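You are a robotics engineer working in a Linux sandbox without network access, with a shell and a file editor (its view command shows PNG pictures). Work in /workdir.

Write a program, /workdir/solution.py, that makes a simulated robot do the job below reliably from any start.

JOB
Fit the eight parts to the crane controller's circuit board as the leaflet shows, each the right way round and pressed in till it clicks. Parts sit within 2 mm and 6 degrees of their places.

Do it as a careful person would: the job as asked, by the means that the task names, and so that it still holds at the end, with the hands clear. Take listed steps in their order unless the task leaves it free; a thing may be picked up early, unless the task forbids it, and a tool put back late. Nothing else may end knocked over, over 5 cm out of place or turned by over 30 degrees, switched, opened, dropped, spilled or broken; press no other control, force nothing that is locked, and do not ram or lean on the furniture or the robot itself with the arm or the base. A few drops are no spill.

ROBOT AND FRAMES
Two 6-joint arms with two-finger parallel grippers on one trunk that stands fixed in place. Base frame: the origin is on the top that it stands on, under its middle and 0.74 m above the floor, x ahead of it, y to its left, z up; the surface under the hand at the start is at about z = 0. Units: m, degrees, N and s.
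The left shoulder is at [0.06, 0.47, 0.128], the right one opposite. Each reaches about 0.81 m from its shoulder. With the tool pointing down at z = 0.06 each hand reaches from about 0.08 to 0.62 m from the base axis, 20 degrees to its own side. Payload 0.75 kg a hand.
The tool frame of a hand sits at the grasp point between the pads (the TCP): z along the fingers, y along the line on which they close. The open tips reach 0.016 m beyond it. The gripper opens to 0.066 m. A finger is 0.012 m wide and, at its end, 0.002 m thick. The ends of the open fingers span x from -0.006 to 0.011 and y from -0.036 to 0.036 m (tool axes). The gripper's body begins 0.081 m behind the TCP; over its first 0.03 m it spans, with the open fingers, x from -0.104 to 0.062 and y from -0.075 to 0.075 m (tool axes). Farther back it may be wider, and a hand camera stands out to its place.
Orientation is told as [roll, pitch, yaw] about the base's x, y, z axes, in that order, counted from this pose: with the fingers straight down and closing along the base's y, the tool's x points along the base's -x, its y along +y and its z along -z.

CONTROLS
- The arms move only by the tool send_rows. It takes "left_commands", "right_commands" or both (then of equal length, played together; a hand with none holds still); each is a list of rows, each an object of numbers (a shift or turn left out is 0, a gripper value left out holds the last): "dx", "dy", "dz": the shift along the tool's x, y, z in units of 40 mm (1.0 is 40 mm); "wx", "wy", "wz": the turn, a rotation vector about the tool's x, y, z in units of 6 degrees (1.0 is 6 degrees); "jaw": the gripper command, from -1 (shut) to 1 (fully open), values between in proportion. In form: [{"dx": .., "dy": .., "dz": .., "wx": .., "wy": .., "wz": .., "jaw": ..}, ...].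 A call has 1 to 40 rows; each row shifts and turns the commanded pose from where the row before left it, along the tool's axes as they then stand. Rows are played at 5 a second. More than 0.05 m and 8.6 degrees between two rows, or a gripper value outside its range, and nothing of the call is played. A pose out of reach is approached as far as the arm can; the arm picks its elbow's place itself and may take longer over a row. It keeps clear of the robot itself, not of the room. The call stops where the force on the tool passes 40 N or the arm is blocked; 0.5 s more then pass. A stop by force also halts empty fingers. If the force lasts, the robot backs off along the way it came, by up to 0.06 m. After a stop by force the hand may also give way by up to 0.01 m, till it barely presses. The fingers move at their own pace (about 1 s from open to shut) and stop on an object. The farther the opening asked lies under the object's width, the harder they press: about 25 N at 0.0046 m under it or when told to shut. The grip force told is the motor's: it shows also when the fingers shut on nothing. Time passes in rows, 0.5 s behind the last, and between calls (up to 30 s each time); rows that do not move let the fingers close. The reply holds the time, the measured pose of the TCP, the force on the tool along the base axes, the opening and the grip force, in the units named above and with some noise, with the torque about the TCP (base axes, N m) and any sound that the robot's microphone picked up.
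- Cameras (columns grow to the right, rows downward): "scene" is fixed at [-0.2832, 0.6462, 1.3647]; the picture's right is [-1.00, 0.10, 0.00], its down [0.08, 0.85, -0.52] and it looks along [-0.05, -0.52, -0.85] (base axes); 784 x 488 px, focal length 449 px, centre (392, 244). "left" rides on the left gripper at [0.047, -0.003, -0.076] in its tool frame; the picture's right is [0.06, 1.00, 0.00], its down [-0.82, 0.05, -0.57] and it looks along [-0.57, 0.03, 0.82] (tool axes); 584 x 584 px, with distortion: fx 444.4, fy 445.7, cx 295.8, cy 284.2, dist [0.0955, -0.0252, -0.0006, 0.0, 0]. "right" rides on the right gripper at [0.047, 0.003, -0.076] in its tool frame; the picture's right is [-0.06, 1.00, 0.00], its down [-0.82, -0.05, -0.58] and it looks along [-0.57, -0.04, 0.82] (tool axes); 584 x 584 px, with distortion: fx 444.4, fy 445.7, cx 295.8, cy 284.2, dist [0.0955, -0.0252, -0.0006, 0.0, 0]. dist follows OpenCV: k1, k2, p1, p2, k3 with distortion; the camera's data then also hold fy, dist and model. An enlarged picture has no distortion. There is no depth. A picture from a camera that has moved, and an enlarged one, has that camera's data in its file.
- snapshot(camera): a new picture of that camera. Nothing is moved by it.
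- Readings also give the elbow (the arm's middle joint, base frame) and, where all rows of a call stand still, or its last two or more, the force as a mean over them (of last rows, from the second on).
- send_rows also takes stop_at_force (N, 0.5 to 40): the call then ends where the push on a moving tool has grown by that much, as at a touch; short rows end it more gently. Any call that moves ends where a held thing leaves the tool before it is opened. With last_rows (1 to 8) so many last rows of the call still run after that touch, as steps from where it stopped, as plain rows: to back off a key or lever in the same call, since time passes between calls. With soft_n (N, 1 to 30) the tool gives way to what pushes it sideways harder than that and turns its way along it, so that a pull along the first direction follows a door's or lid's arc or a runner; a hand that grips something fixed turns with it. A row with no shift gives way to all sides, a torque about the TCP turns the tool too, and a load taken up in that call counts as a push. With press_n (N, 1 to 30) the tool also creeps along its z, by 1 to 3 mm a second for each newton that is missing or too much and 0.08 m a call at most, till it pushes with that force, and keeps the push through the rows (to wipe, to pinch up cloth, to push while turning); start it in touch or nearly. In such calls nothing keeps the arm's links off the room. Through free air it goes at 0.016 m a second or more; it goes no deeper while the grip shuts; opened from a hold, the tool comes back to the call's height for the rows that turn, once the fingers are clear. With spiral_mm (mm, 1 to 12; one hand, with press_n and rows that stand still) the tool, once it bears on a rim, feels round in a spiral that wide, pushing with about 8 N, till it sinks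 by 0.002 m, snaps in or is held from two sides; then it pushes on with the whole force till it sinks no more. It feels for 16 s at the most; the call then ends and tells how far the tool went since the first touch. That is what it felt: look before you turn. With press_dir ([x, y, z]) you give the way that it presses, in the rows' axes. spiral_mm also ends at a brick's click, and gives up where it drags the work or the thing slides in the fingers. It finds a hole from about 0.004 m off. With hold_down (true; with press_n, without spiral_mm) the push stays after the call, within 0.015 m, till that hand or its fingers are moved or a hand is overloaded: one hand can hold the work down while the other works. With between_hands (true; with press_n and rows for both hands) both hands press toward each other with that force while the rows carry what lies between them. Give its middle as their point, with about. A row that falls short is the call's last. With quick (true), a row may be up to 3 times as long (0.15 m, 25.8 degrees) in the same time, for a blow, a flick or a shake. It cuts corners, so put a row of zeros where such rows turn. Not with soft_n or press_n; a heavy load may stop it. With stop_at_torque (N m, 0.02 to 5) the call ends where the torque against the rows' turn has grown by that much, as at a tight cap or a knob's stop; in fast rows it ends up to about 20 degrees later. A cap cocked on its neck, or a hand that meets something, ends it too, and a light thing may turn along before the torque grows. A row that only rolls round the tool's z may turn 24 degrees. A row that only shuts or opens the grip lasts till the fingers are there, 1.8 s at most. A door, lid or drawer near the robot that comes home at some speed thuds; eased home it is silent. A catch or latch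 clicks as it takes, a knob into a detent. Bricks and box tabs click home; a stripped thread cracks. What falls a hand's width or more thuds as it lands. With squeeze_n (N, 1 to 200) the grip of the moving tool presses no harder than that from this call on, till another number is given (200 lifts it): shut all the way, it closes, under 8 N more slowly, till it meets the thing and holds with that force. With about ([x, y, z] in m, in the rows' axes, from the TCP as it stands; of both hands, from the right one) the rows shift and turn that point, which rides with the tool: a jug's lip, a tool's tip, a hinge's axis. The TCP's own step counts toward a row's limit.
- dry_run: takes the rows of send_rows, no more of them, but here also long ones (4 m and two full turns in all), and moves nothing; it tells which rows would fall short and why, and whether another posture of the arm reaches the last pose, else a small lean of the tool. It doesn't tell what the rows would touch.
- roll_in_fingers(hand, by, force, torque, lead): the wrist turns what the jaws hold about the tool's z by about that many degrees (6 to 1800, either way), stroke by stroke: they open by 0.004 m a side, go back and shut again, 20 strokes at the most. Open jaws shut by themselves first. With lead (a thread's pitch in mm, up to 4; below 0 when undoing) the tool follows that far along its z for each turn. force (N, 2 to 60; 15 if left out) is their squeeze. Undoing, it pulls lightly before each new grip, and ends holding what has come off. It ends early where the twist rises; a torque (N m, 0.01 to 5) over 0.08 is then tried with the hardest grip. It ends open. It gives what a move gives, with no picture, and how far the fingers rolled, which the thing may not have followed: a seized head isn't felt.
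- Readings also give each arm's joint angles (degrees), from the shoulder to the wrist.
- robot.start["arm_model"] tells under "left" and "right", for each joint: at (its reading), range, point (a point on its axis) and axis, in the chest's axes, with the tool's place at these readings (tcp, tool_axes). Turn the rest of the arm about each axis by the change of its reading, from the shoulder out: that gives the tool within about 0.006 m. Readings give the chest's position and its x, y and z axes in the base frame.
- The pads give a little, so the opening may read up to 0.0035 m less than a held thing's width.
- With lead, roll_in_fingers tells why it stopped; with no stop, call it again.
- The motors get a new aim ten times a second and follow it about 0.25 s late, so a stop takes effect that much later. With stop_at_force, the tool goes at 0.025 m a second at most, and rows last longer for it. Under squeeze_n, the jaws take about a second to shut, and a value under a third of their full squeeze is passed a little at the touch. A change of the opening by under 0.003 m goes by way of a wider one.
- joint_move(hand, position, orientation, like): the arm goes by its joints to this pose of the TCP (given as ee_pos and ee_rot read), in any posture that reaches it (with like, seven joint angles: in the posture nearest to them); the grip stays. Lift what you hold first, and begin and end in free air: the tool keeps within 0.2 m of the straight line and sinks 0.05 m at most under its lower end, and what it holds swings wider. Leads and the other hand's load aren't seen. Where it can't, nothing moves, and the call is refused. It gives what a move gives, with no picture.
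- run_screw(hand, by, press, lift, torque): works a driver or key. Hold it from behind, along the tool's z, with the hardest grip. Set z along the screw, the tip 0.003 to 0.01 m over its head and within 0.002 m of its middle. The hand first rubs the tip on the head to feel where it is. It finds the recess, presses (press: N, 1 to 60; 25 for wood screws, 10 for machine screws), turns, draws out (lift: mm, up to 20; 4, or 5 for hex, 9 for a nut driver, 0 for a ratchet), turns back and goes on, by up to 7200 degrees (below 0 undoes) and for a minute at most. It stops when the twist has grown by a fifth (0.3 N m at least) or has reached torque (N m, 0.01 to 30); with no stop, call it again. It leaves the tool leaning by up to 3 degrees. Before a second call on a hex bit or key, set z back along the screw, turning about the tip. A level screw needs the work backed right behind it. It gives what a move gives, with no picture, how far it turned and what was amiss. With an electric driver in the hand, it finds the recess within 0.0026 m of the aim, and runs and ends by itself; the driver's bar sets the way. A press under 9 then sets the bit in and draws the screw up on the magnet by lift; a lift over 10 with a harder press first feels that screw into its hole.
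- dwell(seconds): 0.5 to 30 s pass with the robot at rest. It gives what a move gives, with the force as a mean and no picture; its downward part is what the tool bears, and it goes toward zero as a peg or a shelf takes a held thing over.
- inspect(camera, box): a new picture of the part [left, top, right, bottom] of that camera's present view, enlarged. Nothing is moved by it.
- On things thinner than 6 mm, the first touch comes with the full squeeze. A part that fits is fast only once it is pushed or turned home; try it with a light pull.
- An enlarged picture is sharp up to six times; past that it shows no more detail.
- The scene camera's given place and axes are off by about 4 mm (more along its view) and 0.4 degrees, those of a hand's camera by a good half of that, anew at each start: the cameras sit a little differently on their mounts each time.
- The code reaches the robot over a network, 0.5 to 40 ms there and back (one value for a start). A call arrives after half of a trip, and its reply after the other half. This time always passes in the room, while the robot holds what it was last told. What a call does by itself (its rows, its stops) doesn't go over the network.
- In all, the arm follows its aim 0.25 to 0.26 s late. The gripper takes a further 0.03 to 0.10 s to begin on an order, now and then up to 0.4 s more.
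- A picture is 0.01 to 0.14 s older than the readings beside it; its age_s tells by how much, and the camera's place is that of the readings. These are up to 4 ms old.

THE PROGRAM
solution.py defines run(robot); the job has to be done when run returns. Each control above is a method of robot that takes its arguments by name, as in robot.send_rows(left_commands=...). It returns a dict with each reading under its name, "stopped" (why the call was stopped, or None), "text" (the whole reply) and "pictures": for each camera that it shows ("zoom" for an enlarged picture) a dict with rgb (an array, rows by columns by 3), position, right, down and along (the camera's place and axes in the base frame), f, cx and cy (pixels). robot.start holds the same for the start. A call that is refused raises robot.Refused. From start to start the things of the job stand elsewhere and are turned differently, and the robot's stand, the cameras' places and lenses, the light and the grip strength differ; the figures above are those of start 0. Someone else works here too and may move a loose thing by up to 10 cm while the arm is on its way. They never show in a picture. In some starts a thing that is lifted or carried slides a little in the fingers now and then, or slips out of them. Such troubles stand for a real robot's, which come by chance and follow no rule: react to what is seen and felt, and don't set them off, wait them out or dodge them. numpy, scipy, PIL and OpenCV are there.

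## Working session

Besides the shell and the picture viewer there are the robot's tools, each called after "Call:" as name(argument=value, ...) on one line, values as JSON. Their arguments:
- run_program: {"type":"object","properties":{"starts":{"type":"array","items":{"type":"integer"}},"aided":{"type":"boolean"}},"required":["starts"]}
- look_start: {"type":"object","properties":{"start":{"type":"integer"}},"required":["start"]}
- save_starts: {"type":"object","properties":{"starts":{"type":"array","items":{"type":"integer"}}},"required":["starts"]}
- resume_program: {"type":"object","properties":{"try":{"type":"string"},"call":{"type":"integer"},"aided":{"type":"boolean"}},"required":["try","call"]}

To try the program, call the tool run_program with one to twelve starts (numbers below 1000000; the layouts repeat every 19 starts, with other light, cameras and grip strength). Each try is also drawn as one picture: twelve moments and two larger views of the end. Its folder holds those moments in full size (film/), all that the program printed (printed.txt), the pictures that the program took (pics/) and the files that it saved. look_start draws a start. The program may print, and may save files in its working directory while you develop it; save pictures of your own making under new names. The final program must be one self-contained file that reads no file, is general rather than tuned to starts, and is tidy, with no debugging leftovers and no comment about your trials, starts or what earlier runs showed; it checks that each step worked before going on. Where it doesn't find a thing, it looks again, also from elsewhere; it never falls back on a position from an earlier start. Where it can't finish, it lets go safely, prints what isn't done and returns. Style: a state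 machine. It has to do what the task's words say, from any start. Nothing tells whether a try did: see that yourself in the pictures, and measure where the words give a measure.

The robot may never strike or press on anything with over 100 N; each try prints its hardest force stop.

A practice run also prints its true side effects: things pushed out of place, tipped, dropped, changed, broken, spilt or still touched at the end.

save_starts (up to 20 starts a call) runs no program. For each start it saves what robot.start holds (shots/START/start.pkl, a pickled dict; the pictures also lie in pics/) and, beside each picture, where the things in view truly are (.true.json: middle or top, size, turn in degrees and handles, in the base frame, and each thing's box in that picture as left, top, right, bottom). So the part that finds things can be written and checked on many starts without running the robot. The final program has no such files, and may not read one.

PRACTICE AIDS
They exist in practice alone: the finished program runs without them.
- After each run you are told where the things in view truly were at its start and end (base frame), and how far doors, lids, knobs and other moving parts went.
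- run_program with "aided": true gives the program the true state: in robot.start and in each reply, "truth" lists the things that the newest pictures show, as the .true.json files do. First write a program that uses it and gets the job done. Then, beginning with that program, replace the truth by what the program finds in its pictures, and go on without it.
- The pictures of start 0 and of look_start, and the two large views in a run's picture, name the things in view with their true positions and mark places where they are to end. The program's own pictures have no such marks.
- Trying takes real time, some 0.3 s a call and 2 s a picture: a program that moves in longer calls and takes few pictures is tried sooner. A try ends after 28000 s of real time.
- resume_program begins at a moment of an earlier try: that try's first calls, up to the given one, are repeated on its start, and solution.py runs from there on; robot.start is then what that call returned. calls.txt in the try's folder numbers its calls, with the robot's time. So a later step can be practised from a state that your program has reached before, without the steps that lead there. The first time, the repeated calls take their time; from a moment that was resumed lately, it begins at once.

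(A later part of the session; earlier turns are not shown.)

View /workdir/runs/029_start44/film.png

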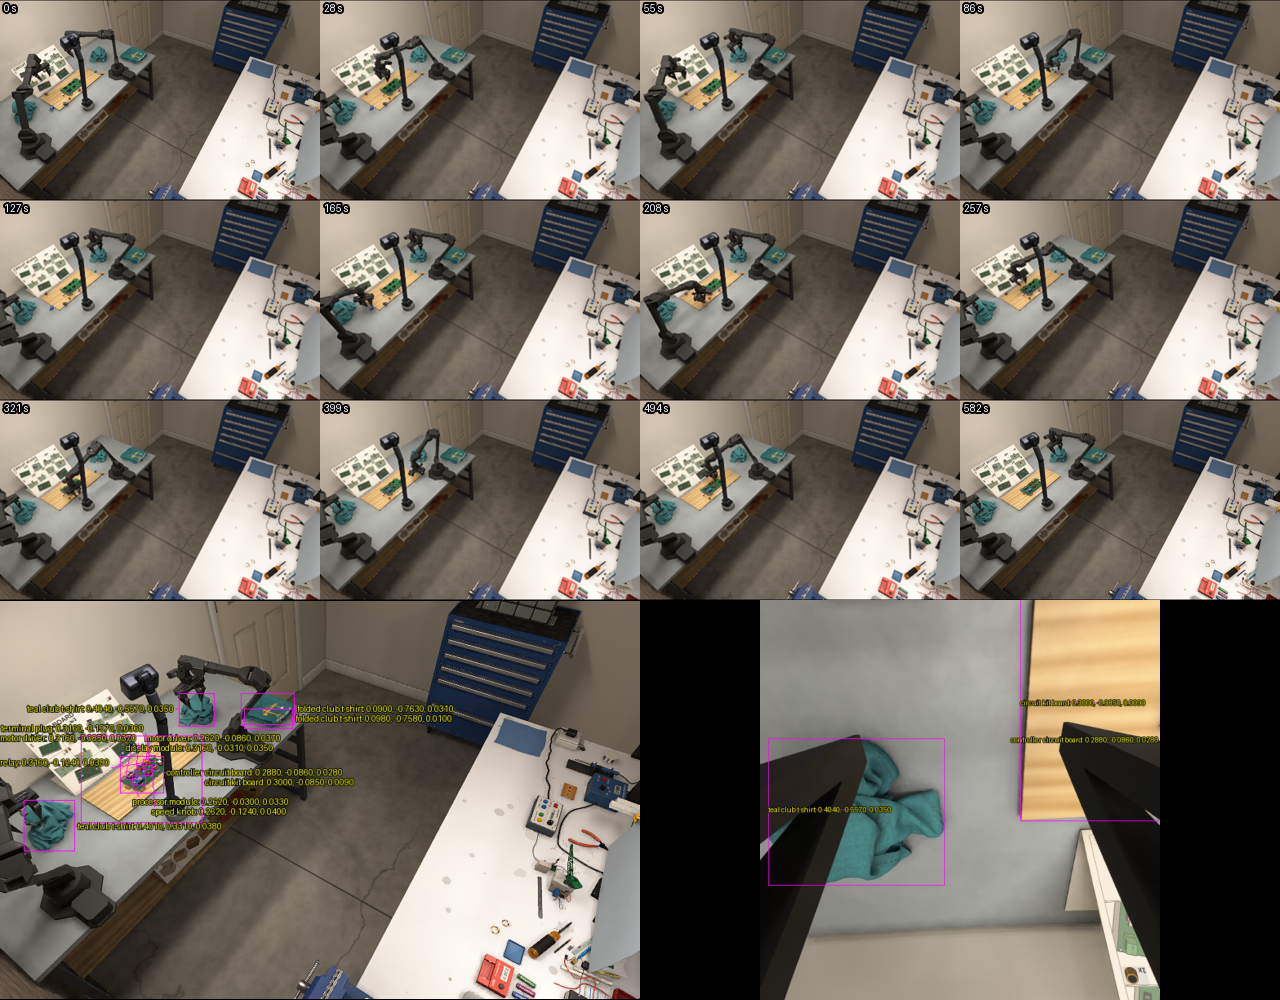

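```bash
cd /workdir; ls runs/029_start44 runs/029_start44/film; ls runs/029_start44/pics | wc -l; ls runs/029_start44/pics | tail -4; tail -5 runs/029_start44/calls.txt | cut -c1-300; ls v pics | head -60
```

```text
runs/029_start44:
calls.txt
film
film.png
pics
printed.txt
solution.py

runs/029_start44/film:
00_0s.png
01_28s.png
02_55s.png
03_86s.png
04_127s.png
05_165s.png
06_208s.png
07_257s.png
08_321s.png
09_399s.png
10_494s.png
11_582s.png
188
425_right.json
425_right.png
427_zoom.json
427_zoom.png
382 570.4 s send_rows
383 570.5 s snapshot
384 576.6 s send_rows
385 576.6 s inspect
386 582.1 s send_rows
pics:

v:
a.png
b.png
pdims.pkl
r1.png
rect0.png
s1.png
vias.npy
x20.npy
```

View /workdir/runs/029_start44/pics/427_zoom.png

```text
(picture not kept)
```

```bash
cd /workdir; ls runs | head -30; ls runs/00*/ | head -40; python - <<'E'
from PIL import Image
import glob
for f in glob.glob('v/*.png'): print(f, Image.open(f).size)
E
ls /tmp/*.png | head -30
```

```text
002_start0
003_start0
004_start0
005_start0
005_start1
005_start7
006_start1
007_start1
012_start13
012_start2
013_start19
013_start20
013_start21
013_start22
013_start23
013_start24
013_start25
013_start27
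013_start28
014_start26
014_start29
014_start30
014_start31
014_start32
014_start33
014_start34
014_start35
014_start36
014_start37
015_start7
runs/002_start0/:
calls.txt
film.png
log.pkl
printed.txt
solution.py

runs/003_start0/:
calls.txt
film.png
log.pkl
printed.txt
solution.py

runs/004_start0/:
calls.txt
film.png
log.pkl
printed.txt
solution.py

runs/005_start0/:
blog.pkl
calls.txt
film.png
log.pkl
printed.txt
solution.py
start.pkl

runs/005_start1/:
blog.pkl
calls.txt
film.png
log.pkl
printed.txt
solution.py
start.pkl

runs/005_start7/:
v/r1.png (1752, 1168)
v/a.png (2000, 920)
v/rect0.png (1600, 1024)
v/s1.png (1568, 976)
v/b.png (1680, 1400)
/tmp/008_start14.png
/tmp/008_start2.png
/tmp/008_start3.png
/tmp/008_start5.png
/tmp/o.png
/tmp/o1.png
/tmp/o2.png
```

View /workdir/v/r1.png

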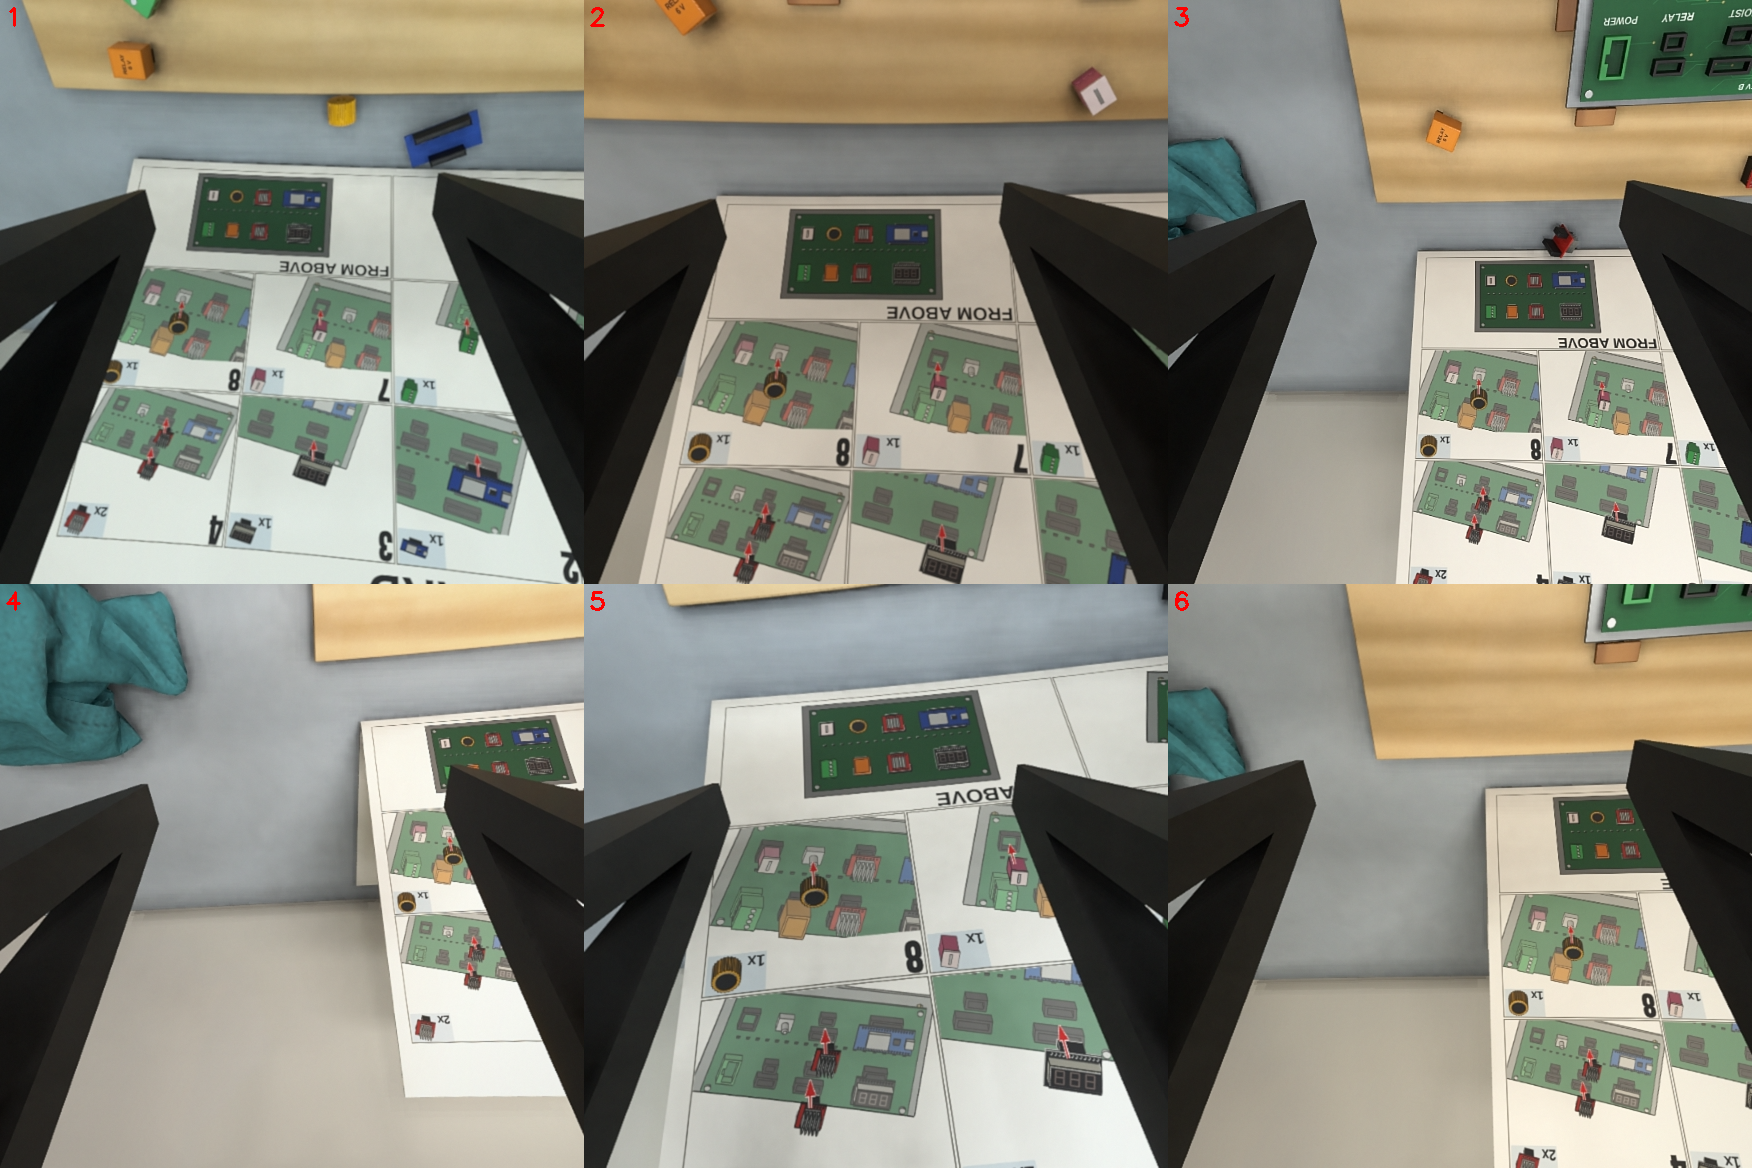

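```bash
cd /workdir; for r in runs/029_*; do ls $r/pics/*.png | head -n -3 | sed 's/png$/*/' | xargs -I{} sh -c 'rm -f {}'; done; rm -rf runs/02[78]*/pics runs/02[78]*/job*.pkl; du -sh runs
```

```text
1.4G	runs
```

Call:
run_program(starts=[47,48,49,50,51,52])

```text
start 47: the program ran to its end; ended at 643 s after 403 calls; force stops 0; side effects: none; picture: runs/030_start47/film.png
truly, at the start (base frame, m): processor module middle [0.413, -0.017, 0.022], turned -66.0 degrees; display module middle [0.145, -0.117, 0.017], turned -165.0 degrees; motor driver middle [0.157, 0.149, 0.012], turned 130.0 degrees; motor driver middle [0.387, -0.106, 0.026], turned 128.0 degrees; relay middle [0.196, -0.164, 0.027], turned -79.0 degrees; terminal plug middle [0.187, -0.017, 0.025], turned -175.0 degrees; controller circuit board middle [0.288, -0.035, 0.028], turned -90.0 degrees; circuit kit board middle [0.3, -0.035, 0.009], turned -90.0 degrees; circuit leaflet middle [0.568, -0.059, 0.133], turned -93.0 degrees; teal club t-shirt middle [0.404, -0.507, 0.035], its own corners (two of the hem, then the upper outer ends) [[0.43, -0.55, 0.001], [0.393, -0.51, 0.001], [0.429, -0.397, 0.001], [0.438, -0.477, 0.001]], the middle of its top edge [0.423, -0.483, 0.066], 16% lying open; teal club t-shirt middle [0.401, 0.381, 0.038], its own corners (two of the hem, then the upper outer ends) [[0.319, 0.394, 0.002], [0.411, 0.408, 0.002], [0.42, 0.281, 0.001], [0.345, 0.457, 0.002]], the middle of its top edge [0.491, 0.322, 0.001], 16% lying open
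truly, at the end (base frame, m): processor module middle [0.261, 0.019, 0.033], turned -90.0 degrees; display module middle [0.315, 0.02, 0.035], turned -90.0 degrees; motor driver middle [0.315, -0.036, 0.037], turned -90.0 degrees; motor driver middle [0.261, -0.036, 0.037], turned -90.0 degrees; relay middle [0.316, -0.074, 0.039], turned -90.0 degrees; terminal plug middle [0.316, -0.107, 0.036], turned -90.0 degrees; cartridge fuse middle [0.262, -0.108, 0.036], turned 91.0 degrees; speed knob middle [0.261, -0.074, 0.04], turned 134.0 degrees; teal club t-shirt middle [0.401, 0.381, 0.038], its own corners (two of the hem, then the upper outer ends) [[0.319, 0.394, 0.002], [0.411, 0.408, 0.002], [0.42, 0.281, 0.001], [0.345, 0.457, 0.002]], the middle of its top edge [0.491, 0.322, 0.001], 16% lying open; teal club t-shirt middle [0.404, -0.507, 0.035], its own corners (two of the hem, then the upper outer ends) [[0.43, -0.55, 0.001], [0.393, -0.51, 0.001], [0.429, -0.397, 0.001], [0.438, -0.477, 0.001]], the middle of its top edge [0.423, -0.483, 0.066], 16% lying open; folded club t-shirt middle [0.09, -0.713, 0.031], turned -89.0 degrees; folded club t-shirt middle [0.098, -0.708, 0.01], turned -91.0 degrees; controller circuit board middle [0.287, -0.036, 0.028], turned -90.0 degrees
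All eight parts are fitted.

start 48: the program ran to its end; ended at 585 s after 358 calls; force stops 0; side effects: none; picture: runs/030_start48/film.png
truly, at the start (base frame, m): processor module middle [0.087, 0.238, 0.008], turned 180.0 degrees; display module middle [0.306, 0.255, 0.01], turned 178.0 degrees; motor driver middle [0.342, 0.09, 0.012], turned -72.0 degrees; motor driver middle [0.09, 0.099, 0.026], turned 156.0 degrees; relay middle [0.194, -0.349, 0.014], turned 125.0 degrees; terminal plug middle [0.304, -0.134, 0.025], turned 142.0 degrees; speed knob middle [0.299, 0.081, 0.021], turned 36.0 degrees; circuit leaflet middle [0.47, -0.035, 0.133], turned -90.0 degrees; controller circuit board middle [0.188, -0.035, 0.028], turned -90.0 degrees; circuit kit board middle [0.2, -0.035, 0.009], turned -90.0 degrees; teal club t-shirt middle [0.304, -0.507, 0.035], its own corners (two of the hem, then the upper outer ends) [[0.33, -0.55, 0.001], [0.293, -0.51, 0.001], [0.329, -0.397, 0.001], [0.338, -0.477, 0.001]], the middle of its top edge [0.323, -0.483, 0.066], 16% lying open; teal club t-shirt middle [0.301, 0.381, 0.038], its own corners (two of the hem, then the upper outer ends) [[0.219, 0.394, 0.002], [0.311, 0.408, 0.002], [0.32, 0.281, 0.001], [0.245, 0.457, 0.002]], the middle of its top edge [0.391, 0.322, 0.001], 16% lying open
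truly, at the end (base frame, m): processor module middle [0.162, 0.021, 0.033], turned -90.0 degrees; display module middle [0.216, 0.021, 0.035], turned -90.0 degrees; motor driver middle [0.162, -0.034, 0.037], turned -90.0 degrees; motor driver middle [0.216, -0.034, 0.037], turned -90.0 degrees; relay middle [0.216, -0.073, 0.039], turned -90.0 degrees; terminal plug middle [0.216, -0.106, 0.036], turned -91.0 degrees; cartridge fuse middle [0.161, -0.106, 0.036], turned 90.0 degrees; speed knob middle [0.162, -0.072, 0.04], turned 163.0 degrees; teal club t-shirt middle [0.302, 0.381, 0.038], its own corners (two of the hem, then the upper outer ends) [[0.219, 0.394, 0.002], [0.311, 0.408, 0.002], [0.32, 0.281, 0.001], [0.245, 0.457, 0.002]], the middle of its top edge [0.391, 0.322, 0.001], 16% lying open; teal club t-shirt middle [0.304, -0.507, 0.035], its own corners (two of the hem, then the upper outer ends) [[0.33, -0.55, 0.001], [0.293, -0.51, 0.001], [0.329, -0.397, 0.001], [0.338, -0.477, 0.001]], the middle of its top edge [0.323, -0.483, 0.066], 16% lying open; folded club t-shirt middle [-0.01, -0.713, 0.031], turned -89.0 degrees; folded club t-shirt middle [-0.002, -0.708, 0.01], turned -91.0 degrees; controller circuit board middle [0.188, -0.034, 0.028], turned -90.0 degrees; circuit kit board middle [0.2, -0.035, 0.009], turned -90.0 degrees
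All eight parts are fitted.

start 49: the program ran to its end; ended at 592 s after 355 calls; force stops 0; side effects: none; picture: runs/030_start49/film.png
truly, at the start (base frame, m): processor module middle [0.153, 0.11, 0.022], turned 125.0 degrees; display module middle [0.277, 0.179, 0.024], turned -80.0 degrees; motor driver middle [0.098, -0.087, 0.026], turned -136.0 degrees; relay middle [0.28, -0.262, 0.027], turned 102.0 degrees; terminal plug middle [0.034, -0.179, 0.011], turned -151.0 degrees; cartridge fuse middle [0.339, 0.027, 0.011], turned 171.0 degrees; circuit leaflet middle [0.471, -0.046, 0.133], turned -91.0 degrees; controller circuit board middle [0.188, -0.035, 0.028], turned -90.0 degrees; circuit kit board middle [0.2, -0.035, 0.009], turned -90.0 degrees; teal club t-shirt middle [0.301, 0.381, 0.038], its own corners (two of the hem, then the upper outer ends) [[0.219, 0.394, 0.002], [0.311, 0.408, 0.002], [0.32, 0.281, 0.001], [0.245, 0.457, 0.002]], the middle of its top edge [0.391, 0.322, 0.001], 16% lying open; teal club t-shirt middle [0.304, -0.506, 0.035], its own corners (two of the hem, then the upper outer ends) [[0.331, -0.55, 0.001], [0.293, -0.51, 0.001], [0.329, -0.396, 0.001], [0.338, -0.477, 0.001]], the middle of its top edge [0.323, -0.483, 0.066], 16% lying open
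truly, at the end (base frame, m): processor module middle [0.162, 0.02, 0.033], turned -90.0 degrees; display module middle [0.216, 0.02, 0.035], turned -90.0 degrees; motor driver middle [0.162, -0.035, 0.037], turned -90.0 degrees; motor driver middle [0.216, -0.035, 0.037], turned -90.0 degrees; relay middle [0.216, -0.074, 0.039], turned -90.0 degrees; terminal plug middle [0.216, -0.107, 0.036], turned -90.0 degrees; cartridge fuse middle [0.162, -0.107, 0.036], turned -89.0 degrees; speed knob middle [0.162, -0.073, 0.04], turned -31.0 degrees; teal club t-shirt middle [0.301, 0.381, 0.038], its own corners (two of the hem, then the upper outer ends) [[0.219, 0.394, 0.002], [0.311, 0.408, 0.002], [0.32, 0.281, 0.001], [0.245, 0.457, 0.002]], the middle of its top edge [0.391, 0.322, 0.001], 16% lying open; teal club t-shirt middle [0.304, -0.506, 0.035], its own corners (two of the hem, then the upper outer ends) [[0.331, -0.55, 0.001], [0.293, -0.51, 0.001], [0.329, -0.396, 0.001], [0.338, -0.477, 0.001]], the middle of its top edge [0.323, -0.483, 0.066], 16% lying open; folded club t-shirt middle [-0.01, -0.713, 0.031], turned -89.0 degrees; folded club t-shirt middle [-0.001, -0.708, 0.01], turned -91.0 degrees; controller circuit board middle [0.188, -0.035, 0.028], turned -90.0 degrees; circuit kit board middle [0.2, -0.035, 0.009], turned -90.0 degrees
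truly, parts that move: brown carton back bottom flap turns from 90 (shut) to 0 (open) degrees: 0 at the start, 0 to 0 on the way, 0 at the end; brown carton back wall turns from 90 (shut) to 0 (open) degrees: 178 at the start, 178 to 178 on the way, 178 at the end
All eight parts are fitted.

start 50: the program ran to its end; ended at 724 s after 456 calls; force stops 0; side effects: none; picture: runs/030_start50/film.png
truly, at the start (base frame, m): processor module middle [0.319, -0.104, 0.022], turned 16.0 degrees; display module middle [0.112, 0.156, 0.024], turned 102.0 degrees; motor driver middle [0.233, 0.134, 0.026], turned -66.0 degrees; motor driver middle [0.359, 0.118, 0.012], turned -128.0 degrees; terminal plug middle [0.291, -0.171, 0.025], turned 14.0 degrees; cartridge fuse middle [0.249, 0.05, 0.025], turned 64.0 degrees; speed knob middle [0.276, -0.208, 0.021], turned -86.0 degrees; circuit leaflet middle [0.463, -0.066, 0.133], turned -91.0 degrees; controller circuit board middle [0.188, -0.085, 0.028], turned -90.0 degrees; circuit kit board middle [0.2, -0.085, 0.009], turned -90.0 degrees; teal club t-shirt middle [0.301, 0.331, 0.038], its own corners (two of the hem, then the upper outer ends) [[0.219, 0.344, 0.002], [0.311, 0.358, 0.002], [0.32, 0.231, 0.001], [0.245, 0.407, 0.002]], the middle of its top edge [0.391, 0.272, 0.001], 16% lying open; teal club t-shirt middle [0.304, -0.557, 0.035], its own corners (two of the hem, then the upper outer ends) [[0.33, -0.6, 0.001], [0.293, -0.56, 0.001], [0.329, -0.447, 0.001], [0.338, -0.527, 0.001]], the middle of its top edge [0.323, -0.533, 0.066], 16% lying open
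truly, at the end (base frame, m): processor module middle [0.162, -0.031, 0.033], turned -90.0 degrees; display module middle [0.216, -0.03, 0.035], turned -90.0 degrees; motor driver middle [0.216, -0.086, 0.037], turned -90.0 degrees; motor driver middle [0.162, -0.086, 0.037], turned -90.0 degrees; relay middle [0.216, -0.124, 0.039], turned -90.0 degrees; terminal plug middle [0.216, -0.158, 0.036], turned -90.0 degrees; cartridge fuse middle [0.162, -0.158, 0.036], turned -90.0 degrees; speed knob middle [0.162, -0.124, 0.04], turned 15.0 degrees; teal club t-shirt middle [0.301, 0.331, 0.038], its own corners (two of the hem, then the upper outer ends) [[0.219, 0.344, 0.002], [0.311, 0.358, 0.002], [0.32, 0.231, 0.001], [0.245, 0.407, 0.002]], the middle of its top edge [0.391, 0.272, 0.001], 16% lying open; teal club t-shirt middle [0.304, -0.557, 0.035], its own corners (two of the hem, then the upper outer ends) [[0.33, -0.6, 0.001], [0.293, -0.56, 0.001], [0.329, -0.447, 0.001], [0.338, -0.527, 0.001]], the middle of its top edge [0.323, -0.533, 0.066], 16% lying open; controller circuit board middle [0.188, -0.086, 0.028], turned -90.0 degrees; circuit kit board middle [0.2, -0.085, 0.009], turned -90.0 degrees
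truly, parts that move: brown carton back bottom flap turns from 90 (shut) to 0 (open) degrees: 0 at the start, 0 to 0 on the way, 0 at the end; brown carton back wall turns from 90 (shut) to 0 (open) degrees: 178 at the start, 178 to 178 on the way, 178 at the end
Setback: the right arm stopped in row 1 (right hand): the held thing left the tool
All eight parts are fitted.

start 51: the program ran to its end; ended at 609 s after 372 calls; force stops 0; side effects: none; picture: runs/030_start51/film.png
truly, at the start (base frame, m): processor module middle [0.124, 0.135, 0.008], turned -116.0 degrees; display module middle [0.459, 0.148, 0.01], turned 10.0 degrees; motor driver middle [0.264, 0.258, 0.012], turned 119.0 degrees; motor driver middle [0.327, 0.164, 0.026], turned 142.0 degrees; terminal plug middle [0.291, -0.166, 0.025], turned -16.0 degrees; cartridge fuse middle [0.386, -0.022, 0.025], turned 124.0 degrees; speed knob middle [0.153, -0.187, 0.008], turned -7.0 degrees; controller circuit board middle [0.288, -0.035, 0.028], turned -90.0 degrees; circuit kit board middle [0.3, -0.035, 0.009], turned -90.0 degrees; teal club t-shirt middle [0.401, 0.381, 0.038], its own corners (two of the hem, then the upper outer ends) [[0.319, 0.394, 0.002], [0.411, 0.408, 0.002], [0.42, 0.281, 0.001], [0.345, 0.457, 0.002]], the middle of its top edge [0.491, 0.322, 0.001], 16% lying open; circuit leaflet middle [0.571, 0.019, 0.133], turned -90.0 degrees; teal club t-shirt middle [0.404, -0.506, 0.035], its own corners (two of the hem, then the upper outer ends) [[0.431, -0.55, 0.001], [0.393, -0.51, 0.001], [0.429, -0.396, 0.001], [0.438, -0.477, 0.001]], the middle of its top edge [0.423, -0.483, 0.066], 16% lying open
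truly, at the end (base frame, m): processor module middle [0.261, 0.02, 0.033], turned -90.0 degrees; display module middle [0.315, 0.02, 0.035], turned -90.0 degrees; motor driver middle [0.261, -0.035, 0.037], turned -90.0 degrees; motor driver middle [0.315, -0.035, 0.037], turned -90.0 degrees; relay middle [0.315, -0.074, 0.039], turned -90.0 degrees; terminal plug middle [0.315, -0.107, 0.036], turned -90.0 degrees; cartridge fuse middle [0.261, -0.107, 0.036], turned -90.0 degrees; speed knob middle [0.261, -0.073, 0.04], turned 164.0 degrees; teal club t-shirt middle [0.401, 0.381, 0.038], its own corners (two of the hem, then the upper outer ends) [[0.319, 0.394, 0.002], [0.411, 0.408, 0.002], [0.42, 0.281, 0.001], [0.345, 0.457, 0.002]], the middle of its top edge [0.491, 0.322, 0.001], 16% lying open; teal club t-shirt middle [0.404, -0.506, 0.035], its own corners (two of the hem, then the upper outer ends) [[0.431, -0.55, 0.001], [0.393, -0.51, 0.001], [0.429, -0.396, 0.001], [0.438, -0.477, 0.001]], the middle of its top edge [0.423, -0.483, 0.066], 16% lying open; folded club t-shirt middle [0.09, -0.713, 0.031], turned -89.0 degrees; folded club t-shirt middle [0.099, -0.708, 0.01], turned -91.0 degrees; controller circuit board middle [0.287, -0.035, 0.028], turned -90.0 degrees
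All eight parts are fitted.

start 52: the program ran to its end; ended at 644 s after 418 calls; force stops 0; side effects: none; picture: runs/030_start52/film.png
truly, at the start (base frame, m): processor module middle [0.161, 0.128, 0.013], turned 89.0 degrees; display module middle [0.464, 0.075, 0.018], turned -171.0 degrees; motor driver middle [0.207, 0.267, 0.011], turned -176.0 degrees; motor driver middle [0.441, 0.178, 0.012], turned -108.0 degrees; relay middle [0.132, -0.282, 0.014], turned 23.0 degrees; terminal plug middle [0.197, -0.132, 0.025], turned -84.0 degrees; cartridge fuse middle [0.247, -0.302, 0.011], turned -17.0 degrees; speed knob middle [0.364, -0.181, 0.021], turned -41.0 degrees; controller circuit board middle [0.288, -0.035, 0.028], turned -90.0 degrees; circuit kit board middle [0.3, -0.035, 0.009], turned -90.0 degrees; circuit leaflet middle [0.573, -0.026, 0.133], turned -88.0 degrees; teal club t-shirt middle [0.401, 0.381, 0.038], its own corners (two of the hem, then the upper outer ends) [[0.319, 0.394, 0.002], [0.411, 0.408, 0.002], [0.42, 0.281, 0.001], [0.345, 0.457, 0.002]], the middle of its top edge [0.491, 0.322, 0.001], 16% lying open; teal club t-shirt middle [0.404, -0.506, 0.035], its own corners (two of the hem, then the upper outer ends) [[0.431, -0.55, 0.001], [0.393, -0.51, 0.001], [0.429, -0.396, 0.001], [0.438, -0.477, 0.001]], the middle of its top edge [0.423, -0.483, 0.066], 16% lying open
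truly, at the end (base frame, m): processor module middle [0.261, 0.02, 0.033], turned -90.0 degrees; display module middle [0.315, 0.02, 0.035], turned -90.0 degrees; motor driver middle [0.261, -0.035, 0.037], turned -90.0 degrees; motor driver middle [0.315, -0.035, 0.037], turned -90.0 degrees; relay middle [0.315, -0.074, 0.039], turned -90.0 degrees; terminal plug middle [0.315, -0.107, 0.036], turned -90.0 degrees; cartridge fuse middle [0.261, -0.107, 0.036], turned 91.0 degrees; speed knob middle [0.261, -0.073, 0.04], turned 43.0 degrees; teal club t-shirt middle [0.401, 0.381, 0.038], its own corners (two of the hem, then the upper outer ends) [[0.319, 0.394, 0.002], [0.411, 0.408, 0.002], [0.42, 0.281, 0.001], [0.345, 0.457, 0.002]], the middle of its top edge [0.491, 0.322, 0.001], 16% lying open; teal club t-shirt middle [0.404, -0.506, 0.035], its own corners (two of the hem, then the upper outer ends) [[0.431, -0.55, 0.001], [0.393, -0.51, 0.001], [0.429, -0.396, 0.001], [0.438, -0.477, 0.001]], the middle of its top edge [0.423, -0.483, 0.066], 16% lying open; folded club t-shirt middle [0.09, -0.713, 0.031], turned -89.0 degrees; folded club t-shirt middle [0.099, -0.708, 0.01], turned -91.0 degrees; controller circuit board middle [0.287, -0.035, 0.028], turned -90.0 degrees; circuit kit board middle [0.3, -0.035, 0.009], turned -90.0 degrees
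All eight parts are fitted.
```

```bash
cd /workdir; md5sum solution.py /tmp/solution_029.py; for r in runs/030_*; do ls $r/pics/*.png | head -n -3 | sed 's/png$/*/' | xargs -I{} sh -c 'rm -f {}'; done; python - <<'E'
import glob,re,collections
c=collections.Counter()
for f in sorted(glob.glob('runs/02[2-8]*/log.txt')):
    last=None
    for l in open(f):
        if ' checked ' in l: last=l
        if '-- tick_off' in l:
            k='True' in last.split('(')[0] or ' True ' in last
            c[k]+=1
            if not k: print(f,last[:220].strip())
print(c)
E
grep -h -o -E "(a |the )?[a-z ]*(snap|click)[a-z ]*" runs/028*/log.txt | sort | uniq -c
```

```text
8a424d8f92ec8b8d341b527c28fd7eb7  solution.py
8a424d8f92ec8b8d341b527c28fd7eb7  /tmp/solution_029.py
Counter({True: 149})
     31  snap
```

Call:
run_program(starts=[53,54,55,56,57,58])

```text
start 53: the program ran to its end; ended at 560 s after 370 calls; force stops 0; side effects: none; picture: runs/031_start53/film.png
truly, at the start (base frame, m): display module middle [0.311, -0.087, 0.024], turned -153.0 degrees; motor driver middle [0.285, -0.034, 0.026], turned 65.0 degrees; motor driver middle [0.059, 0.168, 0.011], turned -128.0 degrees; relay middle [0.166, -0.225, 0.027], turned -77.0 degrees; terminal plug middle [0.303, -0.192, 0.025], turned -165.0 degrees; speed knob middle [0.283, 0.026, 0.021], turned -14.0 degrees; circuit leaflet middle [0.46, -0.067, 0.133], turned -92.0 degrees; controller circuit board middle [0.188, -0.085, 0.028], turned -90.0 degrees; circuit kit board middle [0.2, -0.085, 0.009], turned -90.0 degrees; teal club t-shirt middle [0.301, 0.331, 0.038], its own corners (two of the hem, then the upper outer ends) [[0.219, 0.344, 0.002], [0.311, 0.358, 0.002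], [0.32, 0.231, 0.001], [0.245, 0.407, 0.002]], the middle of its top edge [0.391, 0.272, 0.001], 16% lying open; teal club t-shirt middle [0.304, -0.557, 0.035], its own corners (two of the hem, then the upper outer ends) [[0.33, -0.6, 0.001], [0.293, -0.56, 0.001], [0.329, -0.447, 0.001], [0.338, -0.527, 0.001]], the middle of its top edge [0.323, -0.533, 0.066], 16% lying open
truly, at the end (base frame, m): processor module middle [0.162, -0.03, 0.034], turned -90.0 degrees; display module middle [0.216, -0.031, 0.035], turned -90.0 degrees; motor driver middle [0.216, -0.086, 0.037], turned -90.0 degrees; motor driver middle [0.162, -0.086, 0.037], turned -90.0 degrees; relay middle [0.216, -0.124, 0.039], turned -90.0 degrees; terminal plug middle [0.216, -0.158, 0.036], turned -90.0 degrees; cartridge fuse middle [0.162, -0.158, 0.036], turned 90.0 degrees; speed knob middle [0.162, -0.124, 0.04], turned -44.0 degrees; teal club t-shirt middle [0.301, 0.331, 0.038], its own corners (two of the hem, then the upper outer ends) [[0.219, 0.344, 0.002], [0.311, 0.358, 0.002], [0.32, 0.231, 0.001], [0.245, 0.407, 0.002]], the middle of its top edge [0.391, 0.272, 0.001], 16% lying open; teal club t-shirt middle [0.304, -0.557, 0.035], its own corners (two of the hem, then the upper outer ends) [[0.33, -0.6, 0.001], [0.293, -0.56, 0.001], [0.329, -0.447, 0.001], [0.338, -0.527, 0.001]], the middle of its top edge [0.323, -0.533, 0.066], 16% lying open; controller circuit board middle [0.188, -0.086, 0.028], turned -90.0 degrees; circuit kit board middle [0.2, -0.085, 0.009], turned -90.0 degrees
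All eight parts are fitted.

start 54: the program ran to its end; ended at 511 s after 332 calls; force stops 0; side effects: none; picture: runs/031_start54/film.png
truly, at the start (base frame, m): processor module middle [0.178, 0.25, 0.008], turned -148.0 degrees; display module middle [0.355, -0.019, 0.024], turned -38.0 degrees; motor driver middle [0.266, 0.259, 0.011], turned 42.0 degrees; motor driver middle [0.148, 0.092, 0.026], turned -152.0 degrees; relay middle [0.253, -0.219, 0.027], turned -103.0 degrees; terminal plug middle [0.133, -0.25, 0.025], turned 18.0 degrees; cartridge fuse middle [0.132, -0.008, 0.025], turned 37.0 degrees; speed knob middle [0.336, -0.163, 0.021], turned 133.0 degrees; circuit leaflet middle [0.513, 0.001, 0.133], turned -90.0 degrees; controller circuit board middle [0.238, -0.035, 0.028], turned -90.0 degrees; teal club t-shirt middle [0.351, 0.381, 0.038], its own corners (two of the hem, then the upper outer ends) [[0.269, 0.394, 0.002], [0.361, 0.408, 0.002], [0.37, 0.281, 0.001], [0.295, 0.457, 0.002]], the middle of its top edge [0.441, 0.322, 0.001], 16% lying open; circuit kit board middle [0.25, -0.035, 0.009], turned -90.0 degrees
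truly, at the end (base frame, m): processor module middle [0.211, 0.02, 0.033], turned -90.0 degrees; display module middle [0.265, 0.019, 0.035], turned -90.0 degrees; motor driver middle [0.211, -0.036, 0.037], turned -90.0 degrees; motor driver middle [0.265, -0.036, 0.037], turned -90.0 degrees; relay middle [0.265, -0.074, 0.039], turned -90.0 degrees; terminal plug middle [0.266, -0.107, 0.036], turned -90.0 degrees; cartridge fuse middle [0.211, -0.107, 0.036], turned -89.0 degrees; speed knob middle [0.211, -0.074, 0.04], turned -163.0 degrees; teal club t-shirt middle [0.351, 0.381, 0.038], its own corners (two of the hem, then the upper outer ends) [[0.269, 0.394, 0.002], [0.361, 0.408, 0.002], [0.37, 0.281, 0.001], [0.295, 0.457, 0.002]], the middle of its top edge [0.441, 0.322, 0.001], 16% lying open; teal club t-shirt middle [0.354, -0.507, 0.035], its own corners (two of the hem, then the upper outer ends) [[0.38, -0.55, 0.001], [0.343, -0.51, 0.001], [0.379, -0.397, 0.001], [0.388, -0.477, 0.001]], the middle of its top edge [0.373, -0.483, 0.066], 16% lying open; folded club t-shirt middle [0.04, -0.713, 0.031], turned -89.0 degrees; folded club t-shirt middle [0.048, -0.708, 0.01], turned -91.0 degrees; controller circuit board middle [0.237, -0.036, 0.028], turned -90.0 degrees; circuit kit board middle [0.25, -0.035, 0.009], turned -90.0 degrees
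All eight parts are fitted.

start 55: the program ran to its end; ended at 664 s after 430 calls; force stops 0; side effects: none; picture: runs/031_start55/film.png
truly, at the start (base frame, m): processor module middle [0.435, 0.054, 0.014], turned -107.0 degrees; display module middle [0.397, 0.227, 0.011], turned -75.0 degrees; motor driver middle [0.132, 0.162, 0.012], turned -171.0 degrees; motor driver middle [0.303, 0.188, 0.026], turned -131.0 degrees; relay middle [0.2, -0.065, 0.027], turned 68.0 degrees; terminal plug middle [0.2, -0.01, 0.025], turned -94.0 degrees; cartridge fuse middle [0.369, -0.181, 0.025], turned 130.0 degrees; speed knob middle [0.356, -0.268, 0.021], turned 132.0 degrees; controller circuit board middle [0.288, -0.035, 0.028], turned -90.0 degrees; circuit kit board middle [0.3, -0.035, 0.009], turned -90.0 degrees; teal club t-shirt middle [0.401, 0.381, 0.038], its own corners (two of the hem, then the upper outer ends) [[0.319, 0.394, 0.002], [0.411, 0.408, 0.002], [0.42, 0.281, 0.001], [0.345, 0.457, 0.002]], the middle of its top edge [0.491, 0.322, 0.001], 16% lying open; circuit leaflet middle [0.58, 0.007, 0.133], turned -89.0 degrees; teal club t-shirt middle [0.404, -0.507, 0.035], its own corners (two of the hem, then the upper outer ends) [[0.43, -0.55, 0.001], [0.393, -0.51, 0.001], [0.429, -0.397, 0.001], [0.438, -0.477, 0.001]], the middle of its top edge [0.423, -0.483, 0.066], 16% lying open
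truly, at the end (base frame, m): processor module middle [0.261, 0.02, 0.033], turned -90.0 degrees; display module middle [0.315, 0.02, 0.035], turned -90.0 degrees; motor driver middle [0.261, -0.035, 0.037], turned -91.0 degrees; motor driver middle [0.315, -0.035, 0.037], turned -89.0 degrees; relay middle [0.315, -0.074, 0.039], turned -90.0 degrees; terminal plug middle [0.315, -0.107, 0.036], turned -90.0 degrees; cartridge fuse middle [0.261, -0.107, 0.036], turned -89.0 degrees; speed knob middle [0.261, -0.073, 0.04], turned -107.0 degrees; teal club t-shirt middle [0.401, 0.381, 0.038], its own corners (two of the hem, then the upper outer ends) [[0.319, 0.394, 0.002], [0.411, 0.408, 0.002], [0.42, 0.281, 0.001], [0.345, 0.457, 0.002]], the middle of its top edge [0.491, 0.322, 0.001], 16% lying open; teal club t-shirt middle [0.404, -0.507, 0.035], its own corners (two of the hem, then the upper outer ends) [[0.43, -0.55, 0.001], [0.393, -0.51, 0.001], [0.429, -0.397, 0.001], [0.438, -0.477, 0.001]], the middle of its top edge [0.423, -0.483, 0.066], 16% lying open; folded club t-shirt middle [0.09, -0.713, 0.031], turned -89.0 degrees; controller circuit board middle [0.287, -0.035, 0.028], turned -90.0 degrees
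Setback: the display module is not to be seen in its slot
All eight parts are fitted.

start 56: the program ran to its end; ended at 639 s after 396 calls; force stops 0; side effects: none; picture: runs/031_start56/film.png
truly, at the start (base frame, m): processor module middle [0.429, -0.089, 0.014], turned 70.0 degrees; display module middle [0.265, 0.161, 0.024], turned 177.0 degrees; motor driver middle [0.303, 0.202, 0.026], turned 60.0 degrees; motor driver middle [0.458, 0.079, 0.011], turned -168.0 degrees; relay middle [0.138, -0.254, 0.014], turned 57.0 degrees; terminal plug middle [0.268, -0.156, 0.025], turned -179.0 degrees; cartridge fuse middle [0.21, 0.122, 0.025], turned -47.0 degrees; controller circuit board middle [0.288, -0.035, 0.028], turned -90.0 degrees; circuit kit board middle [0.3, -0.035, 0.009], turned -90.0 degrees; circuit leaflet middle [0.578, -0.105, 0.133], turned -91.0 degrees; teal club t-shirt middle [0.401, 0.381, 0.038], its own corners (two of the hem, then the upper outer ends) [[0.319, 0.394, 0.002], [0.411, 0.408, 0.002], [0.42, 0.281, 0.001], [0.345, 0.457, 0.002]], the middle of its top edge [0.491, 0.322, 0.001], 16% lying open
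truly, at the end (base frame, m): processor module middle [0.262, 0.019, 0.033], turned -90.0 degrees; display module middle [0.316, 0.02, 0.035], turned -90.0 degrees; motor driver middle [0.316, -0.035, 0.037], turned -89.0 degrees; motor driver middle [0.262, -0.035, 0.037], turned -90.0 degrees; relay middle [0.316, -0.074, 0.039], turned -90.0 degrees; terminal plug middle [0.316, -0.107, 0.036], turned -90.0 degrees; cartridge fuse middle [0.262, -0.107, 0.036], turned 91.0 degrees; speed knob middle [0.262, -0.073, 0.04], turned 180.0 degrees; teal club t-shirt middle [0.401, 0.381, 0.038], its own corners (two of the hem, then the upper outer ends) [[0.319, 0.394, 0.002], [0.411, 0.408, 0.002], [0.42, 0.281, 0.001], [0.345, 0.457, 0.002]], the middle of its top edge [0.491, 0.322, 0.001], 16% lying open; teal club t-shirt middle [0.404, -0.506, 0.035], its own corners (two of the hem, then the upper outer ends) [[0.431, -0.55, 0.001], [0.393, -0.51, 0.001], [0.429, -0.396, 0.001], [0.438, -0.477, 0.001]], the middle of its top edge [0.423, -0.483, 0.066], 16% lying open; folded club t-shirt middle [0.09, -0.713, 0.031], turned -89.0 degrees; folded club t-shirt middle [0.099, -0.708, 0.01], turned -91.0 degrees; controller circuit board middle [0.288, -0.035, 0.028], turned -90.0 degrees; circuit kit board middle [0.3, -0.035, 0.009], turned -90.0 degrees
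All eight parts are fitted.

start 57: the program ran to its end; ended at 726 s after 468 calls; force stops 0; side effects: none; picture: runs/031_start57/film.png
truly, at the start (base frame, m): processor module middle [0.288, 0.1, 0.022], turned -180.0 degrees; display module middle [0.395, -0.012, 0.024], turned -148.0 degrees; motor driver middle [0.201, 0.185, 0.026], turned -158.0 degrees; motor driver middle [0.391, 0.252, 0.012], turned -38.0 degrees; relay middle [0.139, -0.167, 0.009], turned 41.0 degrees; terminal plug middle [0.397, -0.217, 0.025], turned -90.0 degrees; cartridge fuse middle [0.337, -0.178, 0.025], turned -172.0 degrees; speed knob middle [0.464, -0.07, 0.008], turned -21.0 degrees; controller circuit board middle [0.288, -0.035, 0.028], turned -90.0 degrees; circuit kit board middle [0.3, -0.035, 0.009], turned -90.0 degrees; circuit leaflet middle [0.571, -0.05, 0.133], turned -91.0 degrees; teal club t-shirt middle [0.401, 0.381, 0.038], its own corners (two of the hem, then the upper outer ends) [[0.319, 0.394, 0.002], [0.411, 0.408, 0.002], [0.42, 0.281, 0.001], [0.345, 0.457, 0.002]], the middle of its top edge [0.491, 0.322, 0.001], 16% lying open; teal club t-shirt middle [0.404, -0.506, 0.035], its own corners (two of the hem, then the upper outer ends) [[0.431, -0.55, 0.001], [0.393, -0.51, 0.001], [0.429, -0.396, 0.001], [0.438, -0.477, 0.001]], the middle of its top edge [0.423, -0.483, 0.066], 16% lying open
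truly, at the end (base frame, m): processor module middle [0.261, 0.02, 0.033], turned -91.0 degrees; display module middle [0.315, 0.02, 0.035], turned -90.0 degrees; motor driver middle [0.315, -0.035, 0.037], turned -90.0 degrees; motor driver middle [0.261, -0.035, 0.037], turned -91.0 degrees; relay middle [0.315, -0.073, 0.039], turned -90.0 degrees; terminal plug middle [0.315, -0.107, 0.036], turned -90.0 degrees; cartridge fuse middle [0.261, -0.107, 0.036], turned 90.0 degrees; speed knob middle [0.261, -0.073, 0.04], turned -165.0 degrees; teal club t-shirt middle [0.401, 0.381, 0.038], its own corners (two of the hem, then the upper outer ends) [[0.319, 0.394, 0.002], [0.411, 0.408, 0.002], [0.42, 0.281, 0.001], [0.345, 0.457, 0.002]], the middle of its top edge [0.491, 0.322, 0.001], 16% lying open; teal club t-shirt middle [0.404, -0.506, 0.035], its own corners (two of the hem, then the upper outer ends) [[0.431, -0.55, 0.001], [0.393, -0.51, 0.001], [0.429, -0.396, 0.001], [0.438, -0.477, 0.001]], the middle of its top edge [0.423, -0.483, 0.066], 16% lying open; folded club t-shirt middle [0.09, -0.713, 0.031], turned -89.0 degrees; folded club t-shirt middle [0.099, -0.708, 0.01], turned -91.0 degrees; controller circuit board middle [0.287, -0.035, 0.028], turned -90.0 degrees
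All eight parts are fitted.

start 58: the program ran to its end; ended at 623 s after 383 calls; force stops 0; side effects: none; picture: runs/031_start58/film.png
truly, at the start (base frame, m): processor module middle [0.36, 0.0, 0.008], turned -68.0 degrees; display module middle [0.034, 0.169, 0.01], turned 38.0 degrees; motor driver middle [0.154, 0.241, 0.012], turned -169.0 degrees; motor driver middle [0.213, 0.213, 0.026], turned 122.0 degrees; relay middle [0.301, -0.215, 0.027], turned 177.0 degrees; terminal plug middle [0.264, -0.197, 0.025], turned 52.0 degrees; cartridge fuse middle [0.145, 0.114, 0.025], turned -106.0 degrees; speed knob middle [0.337, -0.077, 0.01], turned -85.0 degrees; circuit leaflet middle [0.479, -0.036, 0.133], turned -91.0 degrees; controller circuit board middle [0.188, -0.035, 0.028], turned -90.0 degrees; circuit kit board middle [0.2, -0.035, 0.009], turned -90.0 degrees; teal club t-shirt middle [0.301, 0.381, 0.038], its own corners (two of the hem, then the upper outer ends) [[0.219, 0.394, 0.002], [0.311, 0.408, 0.002], [0.32, 0.281, 0.001], [0.245, 0.457, 0.002]], the middle of its top edge [0.391, 0.322, 0.001], 16% lying open; teal club t-shirt middle [0.304, -0.506, 0.035], its own corners (two of the hem, then the upper outer ends) [[0.331, -0.55, 0.001], [0.293, -0.51, 0.001], [0.329, -0.396, 0.001], [0.338, -0.477, 0.001]], the middle of its top edge [0.323, -0.483, 0.066], 16% lying open
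truly, at the end (base frame, m): processor module middle [0.162, 0.02, 0.033], turned -90.0 degrees; display module middle [0.216, 0.02, 0.035], turned -90.0 degrees; motor driver middle [0.162, -0.035, 0.037], turned -90.0 degrees; motor driver middle [0.216, -0.035, 0.037], turned -90.0 degrees; relay middle [0.216, -0.074, 0.039], turned -90.0 degrees; terminal plug middle [0.216, -0.107, 0.036], turned -90.0 degrees; cartridge fuse middle [0.162, -0.107, 0.036], turned -89.0 degrees; speed knob middle [0.162, -0.073, 0.04], turned 0.0 degrees; teal club t-shirt middle [0.301, 0.381, 0.038], its own corners (two of the hem, then the upper outer ends) [[0.219, 0.394, 0.002], [0.311, 0.408, 0.002], [0.32, 0.281, 0.001], [0.245, 0.457, 0.002]], the middle of its top edge [0.391, 0.322, 0.001], 16% lying open; teal club t-shirt middle [0.304, -0.506, 0.035], its own corners (two of the hem, then the upper outer ends) [[0.331, -0.55, 0.001], [0.293, -0.51, 0.001], [0.329, -0.396, 0.001], [0.338, -0.477, 0.001]], the middle of its top edge [0.323, -0.483, 0.066], 16% lying open; controller circuit board middle [0.188, -0.035, 0.028], turned -90.0 degrees; circuit kit board middle [0.2, -0.035, 0.009], turned -90.0 degrees; folded club t-shirt middle [-0.01, -0.713, 0.031], turned -89.0 degrees; folded club t-shirt middle [-0.001, -0.708, 0.01], turned -91.0 degrees
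All eight parts are fitted.
```

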